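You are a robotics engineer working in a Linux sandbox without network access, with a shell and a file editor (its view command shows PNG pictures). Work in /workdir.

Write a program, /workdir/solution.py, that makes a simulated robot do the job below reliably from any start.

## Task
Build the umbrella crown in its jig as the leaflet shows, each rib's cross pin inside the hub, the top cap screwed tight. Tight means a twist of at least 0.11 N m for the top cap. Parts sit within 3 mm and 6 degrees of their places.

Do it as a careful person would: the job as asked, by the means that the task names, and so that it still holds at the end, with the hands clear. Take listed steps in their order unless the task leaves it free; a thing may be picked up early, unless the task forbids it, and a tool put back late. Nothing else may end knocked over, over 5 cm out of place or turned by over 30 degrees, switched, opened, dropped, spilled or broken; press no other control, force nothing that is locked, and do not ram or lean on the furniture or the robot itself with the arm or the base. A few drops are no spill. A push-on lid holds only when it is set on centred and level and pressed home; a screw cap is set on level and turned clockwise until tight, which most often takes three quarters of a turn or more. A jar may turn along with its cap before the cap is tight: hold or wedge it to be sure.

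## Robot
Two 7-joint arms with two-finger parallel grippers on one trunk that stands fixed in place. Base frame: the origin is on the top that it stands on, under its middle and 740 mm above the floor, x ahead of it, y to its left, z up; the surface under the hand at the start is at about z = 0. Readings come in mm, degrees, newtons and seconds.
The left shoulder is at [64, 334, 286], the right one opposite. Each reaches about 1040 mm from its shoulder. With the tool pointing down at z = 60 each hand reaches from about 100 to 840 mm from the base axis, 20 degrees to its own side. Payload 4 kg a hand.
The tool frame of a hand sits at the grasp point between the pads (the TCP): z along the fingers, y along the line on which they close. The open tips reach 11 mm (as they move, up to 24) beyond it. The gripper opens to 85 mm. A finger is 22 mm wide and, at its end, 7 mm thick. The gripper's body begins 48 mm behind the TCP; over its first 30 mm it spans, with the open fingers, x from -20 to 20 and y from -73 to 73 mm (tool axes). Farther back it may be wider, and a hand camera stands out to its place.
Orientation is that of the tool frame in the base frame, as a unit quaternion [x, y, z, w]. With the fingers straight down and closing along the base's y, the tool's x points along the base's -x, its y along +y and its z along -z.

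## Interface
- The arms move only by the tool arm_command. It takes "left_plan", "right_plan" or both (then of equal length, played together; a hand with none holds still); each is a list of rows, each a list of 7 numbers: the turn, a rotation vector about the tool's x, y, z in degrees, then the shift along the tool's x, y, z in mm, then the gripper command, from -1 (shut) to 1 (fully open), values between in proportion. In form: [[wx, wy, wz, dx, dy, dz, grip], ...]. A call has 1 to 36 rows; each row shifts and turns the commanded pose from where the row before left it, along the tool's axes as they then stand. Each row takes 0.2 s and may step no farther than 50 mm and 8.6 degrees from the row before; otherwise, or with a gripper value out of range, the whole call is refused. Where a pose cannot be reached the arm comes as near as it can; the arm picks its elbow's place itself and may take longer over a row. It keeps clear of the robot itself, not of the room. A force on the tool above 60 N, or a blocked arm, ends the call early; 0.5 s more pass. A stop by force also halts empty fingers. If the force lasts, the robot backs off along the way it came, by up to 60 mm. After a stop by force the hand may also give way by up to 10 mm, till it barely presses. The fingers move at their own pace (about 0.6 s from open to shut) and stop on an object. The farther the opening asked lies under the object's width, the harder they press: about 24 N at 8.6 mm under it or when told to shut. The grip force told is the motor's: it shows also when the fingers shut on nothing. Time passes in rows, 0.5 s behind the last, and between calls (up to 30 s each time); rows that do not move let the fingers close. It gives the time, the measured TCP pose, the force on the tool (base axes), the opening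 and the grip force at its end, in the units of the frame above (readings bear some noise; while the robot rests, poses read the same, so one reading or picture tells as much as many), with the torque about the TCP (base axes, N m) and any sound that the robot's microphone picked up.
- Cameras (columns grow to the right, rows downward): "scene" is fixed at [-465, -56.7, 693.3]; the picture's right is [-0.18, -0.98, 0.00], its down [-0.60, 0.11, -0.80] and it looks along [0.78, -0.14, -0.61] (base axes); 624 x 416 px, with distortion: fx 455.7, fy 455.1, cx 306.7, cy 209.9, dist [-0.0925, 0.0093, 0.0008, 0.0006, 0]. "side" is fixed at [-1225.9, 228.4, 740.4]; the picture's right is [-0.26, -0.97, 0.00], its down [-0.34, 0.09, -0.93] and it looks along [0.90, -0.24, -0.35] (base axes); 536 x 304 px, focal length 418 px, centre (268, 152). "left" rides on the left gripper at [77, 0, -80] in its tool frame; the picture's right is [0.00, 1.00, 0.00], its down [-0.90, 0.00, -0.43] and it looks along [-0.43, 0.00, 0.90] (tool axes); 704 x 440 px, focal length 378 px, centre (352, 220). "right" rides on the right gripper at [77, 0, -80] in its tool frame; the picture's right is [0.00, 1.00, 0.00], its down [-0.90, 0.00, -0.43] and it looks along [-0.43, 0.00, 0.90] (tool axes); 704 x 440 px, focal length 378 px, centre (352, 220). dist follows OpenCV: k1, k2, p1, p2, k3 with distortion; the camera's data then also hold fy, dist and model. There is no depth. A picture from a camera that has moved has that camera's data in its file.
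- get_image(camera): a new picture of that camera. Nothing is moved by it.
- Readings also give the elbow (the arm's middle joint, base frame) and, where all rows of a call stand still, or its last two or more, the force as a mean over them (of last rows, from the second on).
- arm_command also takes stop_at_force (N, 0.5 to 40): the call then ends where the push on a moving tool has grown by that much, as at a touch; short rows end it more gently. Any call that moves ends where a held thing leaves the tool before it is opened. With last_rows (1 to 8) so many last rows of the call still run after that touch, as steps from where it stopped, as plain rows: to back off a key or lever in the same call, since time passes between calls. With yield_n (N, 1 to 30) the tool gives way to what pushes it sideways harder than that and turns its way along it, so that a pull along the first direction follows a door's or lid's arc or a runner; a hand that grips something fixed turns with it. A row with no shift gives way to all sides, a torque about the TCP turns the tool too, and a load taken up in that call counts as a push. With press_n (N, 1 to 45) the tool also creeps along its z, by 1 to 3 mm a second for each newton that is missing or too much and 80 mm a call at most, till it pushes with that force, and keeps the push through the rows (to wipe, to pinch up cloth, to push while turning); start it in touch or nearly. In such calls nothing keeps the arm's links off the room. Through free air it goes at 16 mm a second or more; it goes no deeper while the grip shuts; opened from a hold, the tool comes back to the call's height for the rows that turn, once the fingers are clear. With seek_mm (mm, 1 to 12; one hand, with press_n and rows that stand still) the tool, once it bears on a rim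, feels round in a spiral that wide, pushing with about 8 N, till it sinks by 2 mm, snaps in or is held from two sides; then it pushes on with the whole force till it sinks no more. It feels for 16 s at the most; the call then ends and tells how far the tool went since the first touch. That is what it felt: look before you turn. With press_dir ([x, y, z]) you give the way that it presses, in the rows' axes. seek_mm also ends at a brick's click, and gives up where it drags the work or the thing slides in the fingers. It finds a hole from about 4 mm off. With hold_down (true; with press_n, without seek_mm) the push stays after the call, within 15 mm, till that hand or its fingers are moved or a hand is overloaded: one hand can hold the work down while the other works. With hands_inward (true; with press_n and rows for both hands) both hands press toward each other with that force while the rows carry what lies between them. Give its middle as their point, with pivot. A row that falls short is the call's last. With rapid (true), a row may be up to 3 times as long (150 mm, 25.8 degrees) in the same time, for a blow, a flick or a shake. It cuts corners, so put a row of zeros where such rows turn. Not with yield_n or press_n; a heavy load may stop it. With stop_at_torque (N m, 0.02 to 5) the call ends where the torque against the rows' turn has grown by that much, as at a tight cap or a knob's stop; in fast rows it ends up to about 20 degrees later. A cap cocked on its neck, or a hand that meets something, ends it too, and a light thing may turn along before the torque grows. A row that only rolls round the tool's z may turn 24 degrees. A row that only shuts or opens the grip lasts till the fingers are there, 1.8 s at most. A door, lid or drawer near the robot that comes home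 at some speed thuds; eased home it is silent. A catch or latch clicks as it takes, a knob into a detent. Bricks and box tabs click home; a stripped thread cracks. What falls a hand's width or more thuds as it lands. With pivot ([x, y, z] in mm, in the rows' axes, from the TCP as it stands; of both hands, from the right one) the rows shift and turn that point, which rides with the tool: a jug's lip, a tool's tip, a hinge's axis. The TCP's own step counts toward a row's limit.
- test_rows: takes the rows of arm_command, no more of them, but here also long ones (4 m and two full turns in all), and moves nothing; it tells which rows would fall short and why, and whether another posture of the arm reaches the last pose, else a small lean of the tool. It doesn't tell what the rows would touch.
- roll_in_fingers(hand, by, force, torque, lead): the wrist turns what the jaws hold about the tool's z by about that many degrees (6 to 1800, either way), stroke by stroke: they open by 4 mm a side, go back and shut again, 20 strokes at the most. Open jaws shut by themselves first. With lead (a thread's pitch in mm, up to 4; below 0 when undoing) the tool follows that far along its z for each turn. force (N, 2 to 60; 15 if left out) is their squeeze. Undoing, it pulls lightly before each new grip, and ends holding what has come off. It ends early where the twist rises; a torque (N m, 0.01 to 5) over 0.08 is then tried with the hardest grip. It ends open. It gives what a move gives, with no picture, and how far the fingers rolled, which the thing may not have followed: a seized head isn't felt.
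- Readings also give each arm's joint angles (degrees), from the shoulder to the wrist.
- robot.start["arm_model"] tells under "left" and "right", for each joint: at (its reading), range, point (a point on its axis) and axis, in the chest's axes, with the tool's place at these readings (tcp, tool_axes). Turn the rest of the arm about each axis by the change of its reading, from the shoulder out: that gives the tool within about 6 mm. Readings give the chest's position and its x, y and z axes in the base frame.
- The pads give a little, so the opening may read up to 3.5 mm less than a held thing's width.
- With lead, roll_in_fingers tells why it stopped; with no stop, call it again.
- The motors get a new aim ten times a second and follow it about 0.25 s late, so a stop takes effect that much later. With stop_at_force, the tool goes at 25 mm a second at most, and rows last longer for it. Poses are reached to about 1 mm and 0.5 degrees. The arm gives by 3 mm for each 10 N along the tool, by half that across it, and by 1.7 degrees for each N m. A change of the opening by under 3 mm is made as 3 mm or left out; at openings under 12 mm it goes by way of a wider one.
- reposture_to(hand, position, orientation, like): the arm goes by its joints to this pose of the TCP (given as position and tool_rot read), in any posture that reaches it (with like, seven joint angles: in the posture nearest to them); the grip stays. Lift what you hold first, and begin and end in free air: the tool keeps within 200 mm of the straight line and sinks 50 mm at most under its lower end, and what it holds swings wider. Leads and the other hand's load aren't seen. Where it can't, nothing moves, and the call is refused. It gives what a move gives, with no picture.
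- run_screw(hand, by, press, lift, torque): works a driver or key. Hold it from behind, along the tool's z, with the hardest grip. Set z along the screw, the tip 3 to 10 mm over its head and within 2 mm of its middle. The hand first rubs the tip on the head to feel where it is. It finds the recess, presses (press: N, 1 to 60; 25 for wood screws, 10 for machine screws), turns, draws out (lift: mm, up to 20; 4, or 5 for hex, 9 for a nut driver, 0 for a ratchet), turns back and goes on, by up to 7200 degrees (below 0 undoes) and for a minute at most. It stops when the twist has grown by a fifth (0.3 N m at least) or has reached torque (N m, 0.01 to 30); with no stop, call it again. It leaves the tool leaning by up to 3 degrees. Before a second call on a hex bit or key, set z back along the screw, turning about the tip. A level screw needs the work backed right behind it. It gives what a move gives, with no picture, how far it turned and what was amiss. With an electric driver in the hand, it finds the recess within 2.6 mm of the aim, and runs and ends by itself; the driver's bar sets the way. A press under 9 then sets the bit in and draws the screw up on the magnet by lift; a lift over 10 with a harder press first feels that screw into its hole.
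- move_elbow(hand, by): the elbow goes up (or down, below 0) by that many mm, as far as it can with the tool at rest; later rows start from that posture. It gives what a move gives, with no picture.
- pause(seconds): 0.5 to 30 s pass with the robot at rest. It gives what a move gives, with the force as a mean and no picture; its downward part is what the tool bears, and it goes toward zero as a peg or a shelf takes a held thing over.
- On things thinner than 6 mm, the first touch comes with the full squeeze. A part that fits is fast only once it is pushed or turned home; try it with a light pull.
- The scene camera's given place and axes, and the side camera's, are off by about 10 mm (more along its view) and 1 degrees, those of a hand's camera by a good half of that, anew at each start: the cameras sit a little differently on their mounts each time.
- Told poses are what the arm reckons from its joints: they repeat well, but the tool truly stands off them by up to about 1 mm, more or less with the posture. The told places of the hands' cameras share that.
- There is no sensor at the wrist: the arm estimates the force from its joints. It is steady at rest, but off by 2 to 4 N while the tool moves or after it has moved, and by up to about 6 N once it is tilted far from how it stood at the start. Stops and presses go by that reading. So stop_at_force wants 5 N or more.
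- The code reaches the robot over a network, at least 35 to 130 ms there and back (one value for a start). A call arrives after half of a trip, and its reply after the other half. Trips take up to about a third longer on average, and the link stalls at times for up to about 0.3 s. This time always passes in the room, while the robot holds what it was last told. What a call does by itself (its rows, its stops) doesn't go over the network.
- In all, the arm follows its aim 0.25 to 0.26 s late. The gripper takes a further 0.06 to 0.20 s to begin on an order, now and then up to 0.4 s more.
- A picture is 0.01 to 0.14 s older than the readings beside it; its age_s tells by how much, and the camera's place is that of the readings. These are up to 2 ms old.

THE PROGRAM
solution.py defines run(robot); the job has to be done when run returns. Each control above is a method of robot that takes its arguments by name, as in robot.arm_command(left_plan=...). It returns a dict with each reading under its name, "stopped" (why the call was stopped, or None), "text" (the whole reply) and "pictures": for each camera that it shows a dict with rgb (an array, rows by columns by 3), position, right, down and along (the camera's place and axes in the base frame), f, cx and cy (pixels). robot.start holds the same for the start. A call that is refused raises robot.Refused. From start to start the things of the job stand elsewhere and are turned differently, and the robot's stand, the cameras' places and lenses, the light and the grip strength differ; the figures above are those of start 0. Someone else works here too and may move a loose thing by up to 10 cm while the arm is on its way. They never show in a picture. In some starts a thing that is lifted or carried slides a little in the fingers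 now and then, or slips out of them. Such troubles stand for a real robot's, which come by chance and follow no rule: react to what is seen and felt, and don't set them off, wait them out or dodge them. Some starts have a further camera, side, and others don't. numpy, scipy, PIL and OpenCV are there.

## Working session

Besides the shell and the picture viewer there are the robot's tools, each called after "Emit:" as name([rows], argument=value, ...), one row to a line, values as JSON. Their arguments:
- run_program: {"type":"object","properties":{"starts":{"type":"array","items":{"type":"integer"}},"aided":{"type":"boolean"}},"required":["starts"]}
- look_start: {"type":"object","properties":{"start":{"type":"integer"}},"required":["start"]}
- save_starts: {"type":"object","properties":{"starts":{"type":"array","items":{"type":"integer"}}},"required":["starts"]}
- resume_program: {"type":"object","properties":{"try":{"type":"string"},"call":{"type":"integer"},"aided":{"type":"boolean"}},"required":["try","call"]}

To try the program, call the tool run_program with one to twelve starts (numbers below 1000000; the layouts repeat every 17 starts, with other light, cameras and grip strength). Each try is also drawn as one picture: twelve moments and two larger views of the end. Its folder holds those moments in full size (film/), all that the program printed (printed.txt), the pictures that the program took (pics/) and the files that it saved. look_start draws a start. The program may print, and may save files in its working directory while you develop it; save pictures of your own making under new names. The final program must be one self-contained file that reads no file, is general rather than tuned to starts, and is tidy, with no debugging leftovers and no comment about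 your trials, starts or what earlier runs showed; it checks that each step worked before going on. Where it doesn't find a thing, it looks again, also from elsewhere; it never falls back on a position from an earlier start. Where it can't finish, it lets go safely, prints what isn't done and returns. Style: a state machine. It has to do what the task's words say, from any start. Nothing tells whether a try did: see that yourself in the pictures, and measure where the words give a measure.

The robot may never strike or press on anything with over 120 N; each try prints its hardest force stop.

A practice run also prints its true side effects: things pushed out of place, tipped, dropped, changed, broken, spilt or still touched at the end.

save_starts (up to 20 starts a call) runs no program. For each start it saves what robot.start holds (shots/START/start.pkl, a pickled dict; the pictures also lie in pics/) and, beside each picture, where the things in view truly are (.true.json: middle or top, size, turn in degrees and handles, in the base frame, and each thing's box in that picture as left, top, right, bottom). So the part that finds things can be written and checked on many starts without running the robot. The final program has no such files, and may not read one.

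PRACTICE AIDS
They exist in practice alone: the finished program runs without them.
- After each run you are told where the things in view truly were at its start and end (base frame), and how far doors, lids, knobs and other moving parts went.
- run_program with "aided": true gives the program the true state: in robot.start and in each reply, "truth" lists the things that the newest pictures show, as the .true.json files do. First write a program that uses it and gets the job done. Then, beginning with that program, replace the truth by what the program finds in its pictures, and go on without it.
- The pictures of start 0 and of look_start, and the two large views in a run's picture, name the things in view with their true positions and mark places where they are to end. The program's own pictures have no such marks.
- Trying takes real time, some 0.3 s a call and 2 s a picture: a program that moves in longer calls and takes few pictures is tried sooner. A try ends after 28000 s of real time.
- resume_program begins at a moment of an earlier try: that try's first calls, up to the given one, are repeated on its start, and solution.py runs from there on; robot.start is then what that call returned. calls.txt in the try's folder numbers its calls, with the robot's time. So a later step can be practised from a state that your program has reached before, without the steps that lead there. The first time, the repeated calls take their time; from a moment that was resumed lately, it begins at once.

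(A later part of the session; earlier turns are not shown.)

```bash
cd /workdir && wc -l src/*.py && cat src/h_job.py
```

```text
   118 src/a_head.py
   244 src/b_view.py
   270 src/c_shapes.py
   534 src/d_find.py
   216 src/e_arm.py
   300 src/f_plan.py
   113 src/g_move.py
   653 src/h_job.py
  2448 total
# ---------------------------------------------------------------- the job

LEANS = (0, 12, -12, 24, -24, 36, -36, 44, -48)
FINE_LEANS = [side * lean for lean in (0.1, 4, 8, 12, 18, 24, 30, 36, 42, 48) for side in (1, -1)]
TIGHT_TWIST, LEAST_THREAD, MOST_THREAD, SOCKET_PLAY = 0.22, 900, 2600, 4
STATES_PER_STEP, MOST_RAKES, MOST_RETREATS = 130, 12, 4


class Job(Hands):
    """The state machine: each state is a method that returns the next one, or None at the end.

    Errands are steps whose parts have to be brought out of the jig before the building goes on.
    """

    def __init__(self, robot):
        super().__init__(robot)
        self.room = np.array([robot.start["pictures"]["scene"]["position"], OPEN_ROOM])
        self.errands, self.retreats, self.troubles, self.patience, self.views = [], 0, 0, 12, []
        self.sighting = self.plan = self.taking = self.goal = self.held = self.grip_view = None
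        self.exact = self.missing = False
        self.lookouts, self.visited, self.finds, self.turned = None, [], [], 0

    @property
    def todo(self):
        return [step for step in STEPS if not self.bench or step not in self.bench.built]

    @property
    def step(self):
        return (self.errands or self.todo)[0]

    def hold(self, held):
        """Notes the part's pose in the hand; None if the hand is empty."""
        self.held = held
        self.arm.load = NO_LOAD if held is None else self.step.balls(held)
        self.arm.load_gap = 0 if held is None else self.arm.gap

    def let_go(self, opening):
        self.hold(None)
        self.arm.set_gap(opening)

    # -------- finding

    def survey(self):
        """Finds the jig, the leaflet, the walls and the parts, from above."""
        for arm in self.arms:
            arm.move(arm.aim.at_height(400))
        if self.views:
            self.views += self.look_round(self.arm.aim.p + 90 * heading(self.troubles * 120))
        else:
            for self.arm in self.arms:
                self.views += self.look_round(self.arm.aim.p)
                self.park(self.arms[0])
        near = find_jig(self.views)
        if near is None:
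            raise Trouble("the jig is not found")
        self.views += self.calibrate(near)
        for view in self.views:
            if view.hand == self.arm.hand:
                view.set_mount(self.arm.mount)
        leaflet, shoulders = find_leaflet(self.views, self.arm.jig), [arm.shoulder for arm in self.arms]
        if leaflet is None and self.troubles < 2:
            raise Trouble("the leaflet is not found")
        self.bench = Bench(self.arm.jig, leaflet, Walls(self.views, self.arm.jig, shoulders, self.room), shoulders)
        self.bench.update(self.views)
        for arm in self.arms:
            arm.walls = self.bench.walls
        self.views, self.troubles, self.patience = [], 0, STATES_PER_STEP
        log("SEEN", leaflet and (leaflet.p, leaflet.yaw), {n: [(s.pose.p[:2].round().tolist(), round(s.score, 2)) for s in v[:6 if n == "rib" else 2]] for n, v in self.bench.seen.items()})
        return self.choose

    def choose(self):
        """Picks the part for the next step and a way to grip it."""
        if not self.todo:
            return self.finish
        log("STEP", self.step.name, self.step.sector)
        if self.missing:
            return self.search
        step, bench = self.step, self.bench
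        if step in bench.built:
            bench.add_stray(step.name, bench.unbuild(step))
        in_jig = [s for s in bench.likely(step.name) if s.stray and bench.floor(s.pose.apply(step.kind.middle))]
        if in_jig:
            self.sighting = max(in_jig, key=lambda s: s.pose.p[2])
            return self.rescue
        if self.errands:
            return self.advance
        for least, self.sighting in product((1.5, -8), bench.likely(step.name)):
            self.plan = self.plan_grip(self.sighting.pose, least)
            if self.plan:
                return self.approach
        return self.search

    def rescue(self):
        """Picks a way to get at a part in the jig: a grip, raking, or taking out the ribs above it first."""
        step, bench, part = self.step, self.bench, self.sighting.pose
        low = step.kind.span(part)[1] < 50
        if low and bench.in_crown("rib"):
            self.errands = self.errands or [step]
        self.plan = self.plan_grip(part) or (self.troubles % 2 and self.plan_grip(part, -1))
        if self.plan:
            return self.approach
        self.plan = low and self.troubles < MOST_RAKES and plan_rake(bench, self.arms, step, part)
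        if self.plan:
            return self.rake
        ribs = low and bench.in_crown("rib") and self.retreats < MOST_RETREATS and self.ribs_in_way(part)
        if ribs:
            self.errands = [*bench.in_crown("washer", "plate"), *ribs, step]
            self.retreats += 1
            log("RETREAT", [(s.name, s.sector) for s in self.errands])
            return self.begin
        self.plan = self.plan_grip(part, -8)
        return self.approach if self.plan else self.search

    def ribs_in_way(self, part):
        """The ribs in the crown without which a hand would get at a part under them."""
        bench, built, ribs = self.bench, self.bench.built, self.bench.in_crown("rib")
        bench.built = {step: built[step] for step in bench.in_crown("shaft", "runner", "spring", "hub")}
        plan = self.plan_grip(part) or plan_rake(bench, self.arms, self.step, part) or self.plan_grip(part, -4)
        bench.built = built
        if plan is None:
            return []
        balls = hand_balls(plan.opening)
        return [rib for rib in ribs
                if any((RIB_BULK.distance(built[rib][0].local(tool.apply(balls[:, :3]))) < balls[:, 3] + 3).any()
                       for tool in along(plan.way, 12))]

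    def miss(self, *places):
        """Notes that the part is to be looked for, beginning at these places and where it seemed to be."""
        places += tuple(s.pose.p for s in self.bench.seen[self.step.name][:3] if not s.stray)
        self.missing, self.visited, self.finds = True, [], []
        self.lookouts = self.bench.lookouts(places)

    def search(self):
        """Looks for the part from the next lookout; in a second round also where other things seemed to be."""
        step, bench = self.step, self.bench
        if self.lookouts is None:
            self.miss()
        elif not self.lookouts and bench.trusted:
            bench.trusted = False
            self.miss(*[pose.p for name, pose, _ in bench.things() if KINDS[name].colour == step.kind.colour])
        if not self.lookouts:
            print(f"No {step.name} is found that a hand can grip.")
            return self.give_up
        place = self.lookouts.pop(0)
        views = self.look_at(place)
        self.visited.append(place)
        carried = self.grip_view and not self.errands and step.name != "cap"
        if carried and norm(place - bench.jig.p) < 60 and self.is_seated(step, views):
            bench.loose[step.name] -= 1
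            return self.advance
        if step.name == "shaft" and bench.shaft_waits:
            self.missing = not any(s.score > 0.12 for s in bench.update(views, place, 250)["shaft"])
            return self.choose
        if len(views) > 1:
            self.finds = locate(views, step.kind, bench, place)
        log("SEARCH", place, [(f.pose.p.round(1).tolist(), round(f.pose.tilt), round(f.support, 2), round(f.agreement, 2)) for f in self.finds], len(views))
        for find in self.finds:
            middle = find.pose.apply(step.kind.middle) * FLAT
            if find.support + find.agreement > 0.9 and min(norm(middle - p) for p in self.visited) > 70:
                self.lookouts.insert(0, middle)
                break
            if find.support + find.agreement > 1.0 and find.agreement > 0.56:
                bench.add_stray(step.name, find.pose)
                self.missing = False
                return self.choose
        return self.search

    def is_seated(self, step, views):
        """Whether the views show a step's part in its place in the crown."""
        jig = self.arm.jig
        goal = step.goals(jig)[0]
        screen = Shape(Placed(JIG, jig), *[Placed(SHAFT, STEPS[0].goals(jig)[0])][:len(self.bench.built)])
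        found = fit(views, step.kind.shape, goal, [1.5, 1.5, 0, 0, 0, 2 if step.kind.period else 0],
                    screen=screen.hides)
        log("CHECK", step.name, found.pose.p - goal.p, round(found.pose.yaw - goal.yaw, 1), round(found.support, 2), found.count)
        return found.support > step.proof and norm(found.pose.p - goal.p) < 2.5

    # -------- taking a part

    def plan_grip(self, part, least=1.5):
        """The best way for a hand to grip the part: so that it goes straight into the crown, if that can be.

        Grips with little room count too where the roomy one lies near the other arm, or after some trouble.
        """
        plan = (least > 0 and self.grip_among(part, least, True)) or self.grip_among(part, least, False)
        if plan and least > 0 and (self.troubles > 2 or self.bench.crowding(plan.arm.shoulder, plan.way[1].p)):
            return min(filter(None, [plan, self.grip_among(part, -3, False)]), key=lambda option: option.cost)
        return plan

    def grip_among(self, part, least, direct):
        """The best way to come to the part and to take it away again, among the direct grips or all; or None."""
        step, bench = self.step, self.bench
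        low, high = step.kind.span(part)
        off_axis = norm((part.apply(step.kind.middle) - bench.jig.p)[:2])
        threaded = off_axis < 8 and low > 8 and part.tilt < 20
        guided = threaded or (step.name == "shaft" and part.tilt < 20) or low > 95
        clear = max(high + 90, SAFE_HEIGHT if off_axis < 190 else 0)

        def allowed(plan):
            out, grip = plan.way[0].p - plan.way[1].p, step.upper_side(part).inverse() @ plan.way[1]
            if direct and all(plan.arm.posture([goal.at_height(z) @ grip for z in (CRUISE_HEIGHT, step.end)]) is None
                              for goal in step.goals(bench.jig)[:3]):
                return False
            return guided or bench.clearance(along([Pose(9 * unit(out)), Pose(out)], 5), step.balls(part), part.p) > 0

        if direct and step.upper_side(part).R[2, 2] < 0.997:
            return None
        leans, options = (0,) if direct or threaded else LEANS if least > 0 else FINE_LEANS, []
        for tool, opening, cost, width in step.grips(part, leans, bench.floor(part.p), least < 0):
            if least < 0 and bench.clearance([tool], hand_balls(opening), part.p) < least:
                continue
            way = [backed(tool, (clear + 24 - tool.p[2]) / max(0.85, -tool.R[2, 2])), tool]
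            options += [Plan(arm, way, opening, cost + 12 * (arm is not self.arm), width) for arm in self.arms]
        plan = best_plan(bench, options, part.p, least, allowed)
        log("PLAN", direct, plan and (plan.arm.hand, plan.way[1].p, round(wrap(plan.way[1].yaw + 180)), round(plan.way[1].tilt), plan.opening, round(plan.cost), plan.joints.round()))
        return plan

    def approach(self):
        """Goes over the part and looks where it is now; it may have been moved."""
        step, bench, old = self.step, self.bench, self.sighting
        if self.plan.cost > HANDOVER_COST - 15:
            for arm in self.arms:
                if arm.jig is None:
                    self.use(arm)
        self.use(self.plan.arm)
        self.arm.ask_gap(self.plan.opening)
        self.travel(self.plan.way[0], self.plan.joints)
        view = self.arm.look()
        fresh = [s for s in bench.update([view], old.pose.p, 130).get(step.name, []) if s.score > 0.12]
        log("REFIND", [(s.pose.p.round(1).tolist(), round(s.pose.yaw, 1), round(s.score, 2)) for s in fresh])
        if fresh and not old.stray:
            self.sighting = min(fresh, key=lambda s: norm(s.pose.p - old.pose.p))
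        elif old.pose.tilt < 1:
            self.confirm(view)
        return self.descend

    def confirm(self, view):
        """Corrects the pose of the chosen, upright part by a view; returns the change."""
        step, bench, part = self.step, self.bench, self.sighting.pose
        kind, foot = (KINDS["stand"], Pose(6 * UP)) if bench.shaft_waits else (step.kind, Pose())
        base = part @ foot.inverse()
        found = kind.settle(view, base)
        spin = wrap(found.pose.yaw - base.yaw, 30 if bench.shaft_waits else kind.period) if kind.period else 0
        log("NEAR", found.pose.p - base.p, round(spin, 1), round(found.support, 2))
        if found.support < 0.36:
            bench.forget(step.name, part.p)
            self.miss(part.p)
            self.missing = self.sighting.stray or not bench.likely(step.name) or step.name != "rib"
            raise Trouble(f"the {step.name} is not where it was seen")
        self.sighting = self.sighting._replace(pose=Pose(found.pose.p, turn_z(spin) @ base.R) @ foot)
        return self.sighting.pose @ part.inverse()

    def descend(self):
        """Settles the grip, comes near the part and looks at it once more."""
        step, arm, part = self.step, self.arm, self.sighting.pose
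        self.plan = self.plan_grip(part) or self.plan_grip(part, max(-8, -3 - self.troubles))
        if self.plan is None:
            self.bench.forget(step.name, part.p)
            self.miss(part.p)
            self.missing = not self.bench.likely(step.name)
            raise Trouble(f"there is no room to grip the {step.name}")
        if self.plan.arm is not arm:
            return self.approach
        high, tool = self.plan.way
        arm.ask_gap(self.plan.opening)
        if norm(high.p - arm.aim.p) > 25 or np.abs(self.plan.joints - arm.joints).max() > 12:
            self.travel(high, self.plan.joints)
        self.go(high, backed(tool, max(0, step.kind.span(part)[1] + 24 - tool.p[2]) + 20), rest=2)
        self.exact = part.tilt < 1 and (step.name != "shaft" or self.bench.shaft_waits)
        if self.exact:
            change = self.confirm(arm.look())
            if norm(change.apply(tool.p) - tool.p) > 6 or abs(change.yaw) > 8:
                self.go(high)
                return self.descend
            self.plan = self.plan._replace(way=[change @ high, change @ tool])
        return self.grasp

    def grasp(self):
        """Shuts the fingers on the part and lifts it clear."""
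        step, arm, bench, part = self.step, self.arm, self.bench, self.sighting.pose
        high, tool = self.plan.way
        self.go(backed(tool, max(0, step.kind.span(part)[1] + 24 - tool.p[2]) + 5), step=16)
        arm.move(tool, step=5, rest=1, stop_at_force=9)
        if norm(arm.pose.p - tool.p) < 5:
            arm.set_gap(0)
        log("GRIP", arm.gap, arm.pose.p - tool.p)
< truncated lines 297-346 >
...an.cost)
        self.use(arm)
        arm.ask_gap(0)
        self.travel(high, self.plan.joints)
        self.troubles += 1
        arm.failures.append(away)
        self.bench.forget(self.step.name, self.sighting.pose.p)
        self.miss(self.sighting.pose.apply(self.step.kind.middle) + (end.p - start.p) / 2)
        if not arm.move(start, step=5, rest=1, stop_at_force=13):
            arm.move(end, step=4, stop_at_force=13)
            log("PUSHED", arm.pose.p - end.p, arm.read("ft_force"))
        self.go(backed(arm.aim, 120), step=15)
        return self.search

    def spots(self):
        """Bare places on the bench, the handiest first."""
        arm, bench = self.arm, self.bench
        spots = [p for p in bench.bare()
                 if 165 < norm(p - bench.jig.p) < 450 and 270 < norm((p - arm.shoulder)[:2]) < 660]
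        return sorted(spots, key=lambda p: norm((p - arm.pose.p)[:2]) + norm(p - bench.jig.p))[:60]

    def plan_spot(self, lie, handy):
        """A way to put the part, lying so, on a bare spot where it is handy; or None."""
        arm, bench, best = self.arm, self.bench, None
        for rank, spot in enumerate(self.spots()):
            tools = [upright(spot, yaw) @ lie @ self.held.inverse() for yaw in range(0, 360, 30)]
            options = [Plan(arm, [tool.shifted(90 * UP), tool], round(arm.gap) + 16, rank / 3) for tool in tools]
            plan = best_plan(bench, options, least=6, allowed=lambda plan: bench.clearance(plan.way[1:], arm.load) > 20)
            if plan and (not best or plan.cost < best.cost) and handy(plan.way[1] @ self.held):
                best = plan
            if best and best.cost < rank / 3 + 8:
                break
        log("SPOT", best and (best.way[1].p, round(best.way[1].tilt), best.joints.round(), round(best.cost)))
        return best

    def lay_aside(self):
        """Plans to put the part down on the open bench, on the side on which it lay."""
        kind = self.step.kind
        pose = kind.at_rest(self.arm.pose @ self.held, 0)
        self.plan = self.plan_spot(pose.shifted(-pose.apply(kind.middle) * FLAT), self.plan_grip)
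        if self.plan is None:
            raise Trouble(f"there is no place to put the {self.step.name} down")
        return self.set_down

    def set_down(self):
        """Puts the part on the bench, to be gripped afresh."""
        step, arm = self.step, self.arm
        high, tool = self.plan.way
        self.travel(high, self.plan.joints)
        self.go(tool.shifted(12 * UP), step=20)
        why = arm.move(tool.shifted(-9 * UP), step=4, stop_at_force=6)
        log("DOWN", arm.pose.p - tool.p, why)
        self.insist("it has come down on something" if arm.pose.p[2] > tool.p[2] + 9 else None)
        pose = tool @ self.held
        self.let_go(self.plan.opening)
        self.bench.loose[step.name] += 1
        if self.errands or (step.upper_side(pose).R[2, 2] > 0.9999 and step.name != "shaft"):
            self.bench.add_stray(step.name, pose)
        else:
            self.miss(pose.apply(step.kind.middle))
        self.go(high, step=15)
        return self.advance if self.errands else self.choose

    def hand_over(self):
        """Passes the part to the other hand, which takes it as from above."""
        step, giver, taker, giving, taking = self.step, self.arm, self.other, self.plan, self.taking
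        log("HANDOVER", giving.way[0].p, giving.joints.round(), taking.way[1].p, taking.joints.round())
        self.travel(giving.way[0], giving.joints)
        try:
            self.arm = taker
            taker.ask_gap(taking.opening)
            self.travel(taking.way[0], taking.joints)
            self.go(taking.way[1], step=5, rest=2, stop_at_force=10)
            part = giver.pose @ self.held
            log("BEFORE", taker.look().gap)
            taker.set_gap(0)
            log("TAKEN", taker.gap, taker.read("ft_force"))
            if not -1.6 < taker.gap - taking.width < (2.8 if step.kind.length else 1.6):
                raise Trouble(f"the other hand missed the {step.name}")
        except Trouble:
            taker.set_gap(taking.opening)
            if norm(taker.pose.p - taking.way[1].p) < 70:
                taker.move(taking.way[0], step=15)
            self.park(taker)
            raise
        finally:
            self.arm = giver
        self.let_go(giving.opening)
        self.arm = taker
        self.hold(step.in_jaws(taker.pose.inverse() @ part, taker.gap))
        self.exact = False
        giver.move(giving.way[1], step=12)
        self.use(taker)
        return self.route

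    # -------- building

    def plan_seat(self):
        """A way from the jig's edge over the crown and down to the part's place; or None."""
        step, arm, options = self.step, self.arm, []
        out = bearing((arm.pose @ self.held).p - arm.jig.p)
        edges = [(aside, 165) for aside in (0, 40, -40, 80, -80)] + [(0, 1)]
        for goal, (aside, radius) in product(step.goals(arm.jig), edges):
            edge = Pose(arm.jig.p + radius * heading(out + aside) + CRUISE_HEIGHT * UP, goal.R)
            places = edge, goal.at_height(CRUISE_HEIGHT), goal.at_height(step.end)
            way = [place @ self.held.inverse() for place in places]
            options.append(Plan(arm, way, round(arm.gap) + 11, abs(aside) / 10 + 30 / radius))
        balls = np.vstack([hand_balls(round(arm.gap)), arm.load])
        return best_plan(self.bench, options, least=-3,
                         allowed=lambda plan: self.bench.clearance(plan.way[:1], balls) > 7)

    def carry(self):
        """Takes the part to the jig's edge and looks whether it still sits in the fingers as it did."""
        step, arm, shape = self.step, self.arm, self.step.kind.shape
        self.goal = (self.plan.way[2] @ self.held).at_height(step.seat)
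        log("PLACE", self.plan.way[2].p, round(wrap(self.plan.way[2].yaw + 180)), self.plan.joints.round(), round(self.plan.cost))
        self.travel(self.plan.way[0], self.plan.joints)
        if step.name != "shaft":
            view = arm.look()
            if has_slid(self.grip_view, view, shape.bodies(self.grip_view.tool @ self.held)):
                self.hold(in_hand(view, shape, arm.pose, self.held))
                self.exact = False
                return self.route
        return self.seat

    def over_seat(self, z):
        """The tool's pose with the part's foot at a height over its place."""
        return self.goal.at_height(z) @ self.held.inverse()

    def is_down(self):
        """Whether the hand has the part as far down as it has to go, by the arm's readings."""
        foot = (self.arm.pose @ self.held).p
        return foot[2] - self.step.end < self.step.slack and norm((foot - self.goal.p)[:2]) < 6

    def seat(self):
        """Lowers the part till it bears; feels round where it bears too early."""
        step, arm = self.step, self.arm
        self.go(self.over_seat(CRUISE_HEIGHT), rest=1)
        self.go(self.over_seat(step.entry + (4 if self.exact else 12)), step=14)
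        for remedy in [*step.remedies, None]:
            why = arm.move(arm.aim.at_height(self.over_seat(step.end - step.beyond).p[2]), step=5, stop_at_force=8)
            log("SEAT", step.name, (arm.pose @ self.held).p - self.goal.p, why)
            self.insist(why if why and "left the tool" in why else None)
            if remedy and not self.is_down():
                self.feel(*remedy)
            if self.is_down():
                return self.tighten if step.name == "cap" else self.release
            if norm(((arm.pose @ self.held).p - self.goal.p)[:2]) > 6:
                break
        self.go(arm.aim.at_height(self.over_seat(CRUISE_HEIGHT).p[2]), step=12)
        self.exact = False
        raise Trouble(f"the {step.name} does not go into its place")

    def feel(self, remedy, amount):
        """Brings a part that bears too early over the middle of its place, or presses it in a spiral or a turn."""
        step, arm = self.step, self.arm
        foot = (arm.pose @ self.held).p
        if remedy == "centre":
            arm.move(arm.aim.shifted((self.goal.p - foot) * FLAT + amount * UP), rest=1)
        elif remedy == "sight" and foot[2] > step.entry - 7:
            self.hold(arm.pose.inverse() @ (arm.pose @ self.held).at_height(step.entry))
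            self.go(self.over_seat(step.entry + amount), step=14, rest=2)
            self.hold(swung(arm.look(), arm.pose, self.held))
            self.go(self.over_seat(step.entry + amount), self.over_seat(step.entry + 10), step=14)
        elif remedy == "seek":
            arm.press(9, seek_mm=amount)
        elif remedy == "spin":
            part = arm.aim @ self.held
            arm.press(6, arm.aim.spun(part.p, wrap(self.goal.yaw + amount - part.yaw, 120) * UP))
        log("FEEL", remedy, amount, (arm.pose @ self.held).p - self.goal.p, arm.reply["stopped"])
        self.insist(None)

    def tighten(self):
        """Screws the cap down, stroke by stroke, till the twist rises twice in a row."""
        arm, stroke, rises = self.arm, 100, 0
        centre = arm.aim.p
        self.hold(None)
        self.bench.loose["cap"] = 1
        self.miss(centre)
        while rises < 2:
            rolled, tight = arm.screw(stroke, TIGHT_TWIST)
            self.turned, stroke, rises = self.turned + rolled, 200, (rises + 1) * tight
            log("ROLL", rolled, tight, self.turned, arm.pose.p, arm.gap)
            if arm.gap < 27 or self.turned > MOST_THREAD or not (tight or rolled):
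                arm.set_gap(42)
                self.turned = 0
                raise Trouble("the cap does not run down its thread")
            self.wind_back(vec(*centre[:2], self.step.seat + 22))
        if self.turned < LEAST_THREAD:
            return self.back_off
        self.bench.loose["cap"] = 0
        return self.straighten

    def wind_back(self, place):
        """Turns the open hand back round the cap, for a full stroke with the elbow in its place."""
        arm = self.arm
        arm.set_gap(42)
        tools = [Pose(place, tool_down(yaw)) for yaw in range(0, 360, 20)]
        options = [(tool, joints) for tool in tools for joints in [arm.posture([tool])] if joints is not None]
        tool, joints = min(options, key=lambda option: abs(option[1][6] + 100) + 3 * abs(option[1][2]))
        self.insist(arm.swing_to(tool, joints))
        self.go(tool, rest=1)

    def back_off(self):
        """Undoes a cap that jammed before it was down, to start it afresh."""
        arm, start = self.arm, self.arm.aim.shifted(2 * UP)
        for _ in range(int(self.turned / 160) + 2):
            self.go(start.spun(start.p, -160 * UP))
            arm.set_gap(0)
            self.go(start)
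            arm.set_gap(42)
        self.turned = 0
        raise Trouble("the cap jammed on its thread")

    def straighten(self):
        """Turns the whole crown back by the play in the jig's socket, which the tightening has taken up."""
        arm = self.arm
        arm.set_gap(0)
        arm.move(arm.aim.spun(arm.aim.p, SOCKET_PLAY * UP), rest=1)
        log("STRAIGHT", arm.gap, arm.read("ft_torque"), arm.read("ft_force"))
        arm.set_gap(42)
        arm.move(arm.aim.at_height(TIP_HEIGHT + 55), step=25)
        return self.advance

    def release(self):
        """Lets go of the part, and looks whether it sits in its place."""
        step, arm = self.step, self.arm
        self.let_go(arm.gap + 11)
        self.bench.loose[step.name] += 1
        self.miss(self.bench.jig.p)
        self.go(arm.aim.at_height(TIP_HEIGHT + 45), step=25, rest=2)
        if not self.is_seated(step, [arm.look()]):
            raise Trouble(f"the {step.name} is not seen in its place")
        self.bench.loose[step.name] -= 1
        return self.advance

    def advance(self):
        """Ticks off an errand or a step."""
        if self.errands:
            self.errands.pop(0)
            return self.begin if self.errands else self.inspect
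        step = self.step
        self.bench.built[step] = step.goals(self.bench.jig)[0], step.kind.bulk
        return self.begin

    def inspect(self):
        """Looks whether the work under the crown has knocked a rib out, and clears the way for it if so."""
        bench = self.bench
        self.begin()
        views = self.look_at(bench.jig.p)
        for rib in bench.in_crown("rib"):
            if not self.is_seated(rib, views):
                bench.unbuild(rib)
                self.errands = bench.in_crown("washer", "plate")
        return self.choose

    def begin(self):
        """Starts afresh on the next part."""
        self.troubles, self.patience, self.missing, self.lookouts = 0, STATES_PER_STEP, False, None
        self.bench.trusted, self.sighting, self.grip_view = True, None, None
        for arm in self.arms:
            arm.failures = []
        return self.choose

    # -------- when something goes wrong, and at the end

    def recover(self):
        """Finds out what the hand still holds, and goes on from there."""
        arm = self.arm
        self.troubles += 1
        if self.bench is None:
            return self.survey
        if self.plan:
            self.plan.arm.failures.append(self.plan.way[-1])
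        if self.sighting:
            self.bench.doubt(self.step.name, self.sighting.pose.p)
        arm.move(rest=2)
        if arm.has_lost_load():
            self.bench.loose[self.step.name] += 1
            self.miss((arm.pose @ self.held).apply(self.step.kind.middle))
            self.let_go(arm.load_gap + 12)
        if self.held is not None:
            return self.route if self.troubles % 4 else self.lay_aside
        if arm.aim.p[2] < SAFE_HEIGHT and arm.aim.tilt > 3:
            arm.move(backed(arm.aim, 110 if self.bench.floor(arm.aim.p) else 50), step=15)
        return self.choose

    def give_up(self):
        """Puts down what the hand holds, takes the hand up and says what is left to do."""
        print("Not done:", ", ".join(step.name for step in self.todo))
        with suppress(Trouble):
            if self.held is not None:
                self.lay_aside()
                self.set_down()
        arm = self.arm
        if self.held is not None:
            arm.move(arm.aim.at_height(25), step=5, stop_at_force=6)
            self.let_go(arm.gap + 12)
        arm.move(arm.raised(arm.aim, max(260, arm.aim.p[2])))

    def finish(self):
        """Takes the hand clear of the crown."""
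        self.arm.move(self.arm.raised(self.arm.aim, 260), rest=2)
        log("END", self.arm.look().gap)
        print("The crown is built.")


def run(robot):
    job = Job(robot)
    state = job.survey
    while state:
        log("STATE", state, job)
        job.patience -= 1
        try:
            state = state() if job.patience else job.give_up()
        except (Trouble, robot.Refused, ValueError) as trouble:
            log("TROUBLE", trouble)
            state = job.recover if job.patience > 0 else None
```

```bash
cd /workdir && cat src/g_move.py src/e_arm.py
```

```text
# ---------------------------------------------------------------- both arms over the bench


class Hands:
    """Moves one arm at a time over the bench and keeps the other out of its way."""

    def __init__(self, robot):
        self.arms = [Arm(robot, "right"), Arm(robot, "left")]
        self.arm, self.bench = self.arms[0], None

    @property
    def other(self):
        return self.arms[self.arm is self.arms[0]]

    def go(self, *poses, **options):
        self.insist(self.arm.move(*poses, **options))

    def insist(self, why):
        if why:
            raise Trouble(f"the {self.arm.hand} arm stopped: {why}")
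        if self.arm.has_lost_load():
            raise Trouble(f"the {self.arm.hand} hand has lost its part")

    def travel(self, goal, joints=None):
        """Takes the hand up, over the things on the bench, and down to the goal."""
        arm, bench = self.arm, self.bench
        joints = arm.posture([goal]) if joints is None else joints
        if joints is None:
            raise NoWay("a place is out of reach")
        balls = np.vstack([hand_balls(round(arm.gap)), arm.load])
        for detour in detours(arm, bench):
            way = free_way(bench, arm, goal, joints, balls, detour)
            log("WAY", way and [q.round() for q in way[1]]) if not way or len(way[1]) > 1 else None
            if way:
                up, stops, down = way
                if up:
                    self.go(*up, step=45)
                with suppress(NoWay):
                    for stop in stops:
                        self.insist(arm.swing_to(down[0] if stop is stops[-1] else arm.forward(stop)[0], stop))
                    return self.go(*down[1:], rest=2)
        raise NoWay("there is no free way for the hand")

    def park(self, arm):
        """Folds an arm up over its own base."""
        if not arm.parked:
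            self.arm = arm
            joints = vec(arm.base_angle(arm.home), -2, 0, 22, 0, 113, np.clip(arm.joints[6], -90, 90))
            self.travel(arm.forward(joints)[0], joints)
            arm.parked = True

    def use(self, arm):
        """Gives the bench to one arm."""
        self.park(self.arms[arm is self.arms[0]])
        self.arm = arm
        if arm.jig is None:
            self.calibrate(self.bench.jig)

    def look_round(self, place):
        """Four views from a place high over the bench."""
        arm, views = self.arm, []
        inward = bearing(arm.shoulder - place)
        for angle in vec(135, 45, -45, -135) * np.copysign(1, arm.joints[6]):
            self.travel(Pose(place, tool_down(inward + angle)))
            views.append(arm.look())
        return views

    def look_at(self, place):
        """Up to four views of a place on the bench, from as near as there is room."""
        def reach(arm):
            return norm((place - arm.shoulder)[:2]) - 330 * (arm is self.arm) * (norm((place - arm.shoulder)[:2]) < 680)

        self.use(min(self.arms, key=reach))
        arm, views = self.arm, []
        arm.ask_gap(85)
        for yaw in bearing(arm.shoulder - place) + vec(135, 45, -45, -135) * np.copysign(1, arm.joints[6]):
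            options = []
            for z, aside, way in product((210, 260, 310, 360), (0, 50, 100, 150), range(0, 360, 45)):
                tool = arm.raised(Pose(place + 30 * heading(yaw) + aside * heading(way), tool_down(yaw)), z)
                right, down, ahead = (tool @ CAMERA).local(place)
                if (abs(right / ahead) < 0.6 and -0.45 < down / ahead < 0.2 and (aside or not way)
                        and not self.bench.screen(place[None] + 40 * UP, tool.apply(CAMERA.p))[0]):
                    options.append(Plan(arm, [tool], 85, z / 4 + aside / 3))
            plan = best_plan(self.bench, options, least=15)
            if plan:
                with suppress(NoWay):
                    self.travel(plan.way[0], plan.joints)
                    views.append(arm.look())
        return views

    def calibrate(self, near):
        """Learns how the camera sits and where this arm finds the jig; returns the views."""
        arm, views = self.arm, []
        inward, place = bearing(arm.shoulder - near.p), near.p + 185 * UP
        side = np.copysign(1, arm.joints[6])
        arm.ask_gap(85)
        self.travel(Pose(place + (0 if self.bench else 200) * UP, tool_down(inward + 90 * side)))
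        self.go(Pose(place, arm.aim.R), rest=2)
        views.append(arm.look())
        self.travel(Pose(place, tool_down(inward - 90 * side)))
        views.append(arm.look())
        for shift in (-45, 45):
            self.go(Pose(place + arm.aim.R @ vec(20, shift, 0), arm.aim.R), rest=2)
            views.append(arm.look())
        mount, jig = calibrate(views, near)
        log("CAL", arm.hand, mount, jig.pose.p, jig.pose.yaw, jig.support)
        if jig.support < 0.55:
            raise Trouble("the jig is not seen clearly")
        turns = round((near.yaw - jig.pose.yaw) / 60) if self.bench else 0
        arm.mount, arm.jig = mount, jig.pose @ upright([0, 0, 0], 60 * turns)
        return views


# ---------------------------------------------------------------- one arm


class Trouble(Exception):
    """A step did not go as it should."""


class NoWay(Trouble):
    """The arm cannot go the way that was asked for."""


NO_LOAD = np.zeros((0, 4))


def floats(values):
    return [float(v) for v in values]


class Arm:
    """Commands, readings and kinematics of one arm."""

    UPPER_ARM, FOREARM, WRIST = 421.0, 314.0, 309.0

    def __init__(self, robot, hand):
        self.robot, self.hand, self.reply = robot, hand, robot.start
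        model = robot.start["arm_model"][hand]
        chest = Pose(robot.start["chest position"], np.array(robot.start["chest axes"]).T)
        self.zero, self.limits = np.array(model["at"]), np.array(model["range"])
        self.pivots = chest.apply(model["point"])
        self.axes = unit(np.array(model["axis"]) @ chest.R.T)
        self.flange = chest @ Pose(model["tcp"], np.array(model["tool_axes"]).T)
        self.shoulder = vec(*self.pivots[0, :2], self.pivots[1, 2])
        self.aim, self.grip = self.pose, 1.0
        self.home = self.pose.p
        self.mount, self.jig, self.walls, self.parked = np.zeros(6), None, None, False
        self.load, self.load_gap, self.failures = NO_LOAD, 0, []

    def read(self, name):
        return np.array(self.reply[f"{self.hand}_{name}"], float)

    @property
    def pose(self):
        return Pose(self.read("position"), Rotation.from_quat(self.read("tool_rot")).as_matrix())

    @property
    def joints(self):
        return self.read("joint angles")

    @property
    def gap(self):
        return float(self.read("finger_gap"))

    def has_lost_load(self):
        return self.gap < 0.55 * self.load_gap - 0.1

    def forward(self, joints):
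        """The tool's pose and the joints' places and axes at these joint angles."""
        link, places, axes = Pose(), [], []
        for pivot, axis, angle in zip(self.pivots, self.axes, joints - self.zero):
            places.append(link.apply(pivot))
            axes.append(link.R @ axis)
            R = turn(axis * angle)
            link = link @ Pose(pivot - R @ pivot, R)
        return link @ self.flange, np.array(places), np.array(axes)

    def base_angle(self, point):
        return np.sign(self.axes[0, 2]) * bearing(point - self.shoulder)

    def spans(self, pose, margin=10):
        """Whether the wrist's distance from the shoulder allows this pose."""
        return 243 + margin < norm(pose.p - self.WRIST * pose.R[:, 2] - self.shoulder) < 733 - margin

    def raised(self, pose, z):
        """The pose at another height, drawn in or out as far as the wrist's reach demands."""
        pose = pose.at_height(z)
        wrist = pose.p - self.WRIST * pose.R[:, 2] - self.shoulder
        near, far = np.sqrt(np.maximum(vec(256, 720) ** 2 - wrist[2] ** 2, 0))
        out = wrist * FLAT
        return pose.shifted(unit(out) * np.clip(norm(out), near, far) - out)

    def guess(self, pose, swing):
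        """Rough joint angles for a pose, with the third joint at swing."""
        wrist = pose.p - self.WRIST * pose.R[:, 2]
        far, upper, fore = norm(wrist - self.shoulder), self.UPPER_ARM, self.FOREARM
        bend = np.arccos(np.clip((far ** 2 - upper ** 2 - fore ** 2) / (2 * upper * fore), -1, 1))
        lift = np.degrees(np.arctan2(fore * np.sin(bend), upper + fore * np.cos(bend)))
        q = vec(self.base_angle(wrist) + 0.7 * swing, angle_between(wrist - self.shoulder, UP) - lift,
                swing, np.degrees(bend), 0, 0, 0)
        axes = self.forward(q)[2]
        q[4] = wrap(angle_about(axes[4], axes[5], np.cross(axes[4], pose.R[:, 2])), 180)
        for joint, axis in ((5, 2), (6, 0)):
            tool, _, axes = self.forward(q)
            q[joint] = angle_about(axes[joint], tool.R[:, axis], pose.R[:, axis])
        return q

    def inverse(self, pose, seed):
        """Joint angles for a pose near the seed, with the same third joint; or None."""
        q = seed.copy()
        for _ in range(25):
            tool, places, axes = self.forward(q)
            error = np.r_[pose.p - tool.p, 300 * np.radians(turn_of(pose.R @ tool.R.T))]
            if np.abs(error).max() < 0.2:
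                return wrap(q)
            slope = np.vstack([np.cross(axes, tool.p - places).T, 300 * axes.T])
            slope[:, 2] = 0
            step = np.degrees(slope.T @ np.linalg.solve(slope @ slope.T + 25 * np.eye(6), error))
            q += step * min(1, 25 / np.abs(step).max())
        return None

    def elbow_room(self, joints):
        """How much nearer the elbow might be to the walls, and the arm to the robot's mast."""
        if self.walls is None:
            return np.inf
        places = self.forward(joints)[1]
        shoulder, elbow = self.walls.distance(np.array([self.shoulder, places[3]]))
        links = np.vstack([np.linspace(self.shoulder, places[3], 8), np.linspace(places[3], places[5], 8)])
        return min(elbow - min(110, shoulder - 15), MAST.distance(links).min() - 55)

    def within_limits(self, joints):
        """Whether joint angles keep off the joints' ends, and the arm off the walls and the mast."""
        margin = vec(5, 3, 5, 1, 5, 2, 12)
        return (joints is not None and (joints > self.limits[:, 0] + margin).all()
                and (joints < self.limits[:, 1] - margin).all() and self.elbow_room(joints) > 0)

    def posture(self, poses):
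        """Joint angles for the first pose from which all the poses are in reach, or None."""
        if not all(self.spans(pose) for pose in poses):
            return None
        for swing in (0, 15, -15, 30, -30, 42, -42):
            joints = [self.inverse(poses[0], self.guess(poses[0], swing))]
            for pose in poses[1:]:
                if self.within_limits(joints[-1]):
                    joints.append(self.inverse(pose, joints[-1]))
            if self.within_limits(joints[-1]):
                return joints[0]
        return None

    def note(self, reply, aim):
        """Keeps a reply and the commanded pose; returns why the call stopped early, or None."""
        self.reply, why = reply, reply["stopped"]
        if why and "row's line" in why:
            way = unit(aim.p - self.aim.p)
            aim = aim.shifted(way * ((self.pose.p - aim.p) @ way))
        elif why:
            aim = self.pose
        self.aim = aim
        return why

    def shortfall(self):
        """Notices where the robot has silently kept the hand from its aim."""
        if norm(self.pose.p - self.aim.p) < 5.5 and norm(turn_of(self.pose.R.T @ self.aim.R)) < 4:
            return None
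        self.aim = self.pose
        return "it fell short of its aim"

    def rows(self, poses, step):
        """Rows that lead in straight lines through the poses."""
        rows, last = [], self.aim
        for pose in poses:
            spin, shift = turn_of(last.R.T @ pose.R), pose.p - last.p
            n = int(max(1, np.ceil(norm(shift) / step), np.ceil(norm(spin) / 8)))
            rows += [floats([*spin / n, *(last.R @ turn(spin * i / n)).T @ shift / n, self.grip])
                     for i in range(n)]
            last = pose
        return rows

    def move(self, *poses, step=35, rest=0, **options):
        """Goes straight through the poses; returns why it stopped early, or None."""
        rows = self.rows(poses, step) + [[0, 0, 0, 0, 0, 0, self.grip]] * rest
        for i in range(0, len(rows), 36):
            reply = self.robot.arm_command(**{f"{self.hand}_plan": rows[i:i + 36]}, **options)
            if reply["stopped"]:
                break
        why = self.note(reply, poses[-1] if poses else self.aim)
        return why if why or "press_n" in options else self.shortfall()

    def press(self, force, *poses, **options):
        """Presses straight down while it goes through the poses."""
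        why = self.move(*poses, rest=2, press_n=force, press_dir=floats(-UP @ self.aim.R), **options)
        self.aim = self.pose if why else self.pose.shifted(-0.35 * force * UP)
        return why

    def screw(self, angle, torque):
        """Turns what lies between the fingers; returns how far, and whether the twist rose to the torque."""
        reply = self.robot.roll_in_fingers(hand=self.hand, by=angle, force=15, torque=torque, lead=1.0)
        why = self.note(reply, self.aim)
        self.aim = self.pose
        self.ask_gap(self.gap)
        if why and "twist" not in why:
            raise Trouble(f"turning stopped: {why}")
        return reply.get("fingers rolled", 0.0), bool(why)

    def ask_gap(self, gap):
        """Sets the opening that the next rows ask for."""
        self.grip = float(np.clip(gap / 42.5 - 1, -1, 1))

    def set_gap(self, gap):
        self.ask_gap(gap)
        return self.move(rest=2)

    def swing_to(self, pose, joints):
        """Goes by the joints to a pose; returns why it did not arrive, or None."""
        try:
            reply = self.robot.reposture_to(
                hand=self.hand, position=floats(pose.p), like=floats(joints),
                orientation=floats(Rotation.from_matrix(pose.R).as_quat()))
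        except self.robot.Refused as refusal:
            raise NoWay(str(refusal)) from refusal
        self.parked = False
        return self.note(reply, pose) or self.shortfall()

    def look(self):
        picture = self.robot.get_image(camera=self.hand)["pictures"][self.hand]
        return View(picture, self.hand, self.pose.p, self.gap, self.mount)
```

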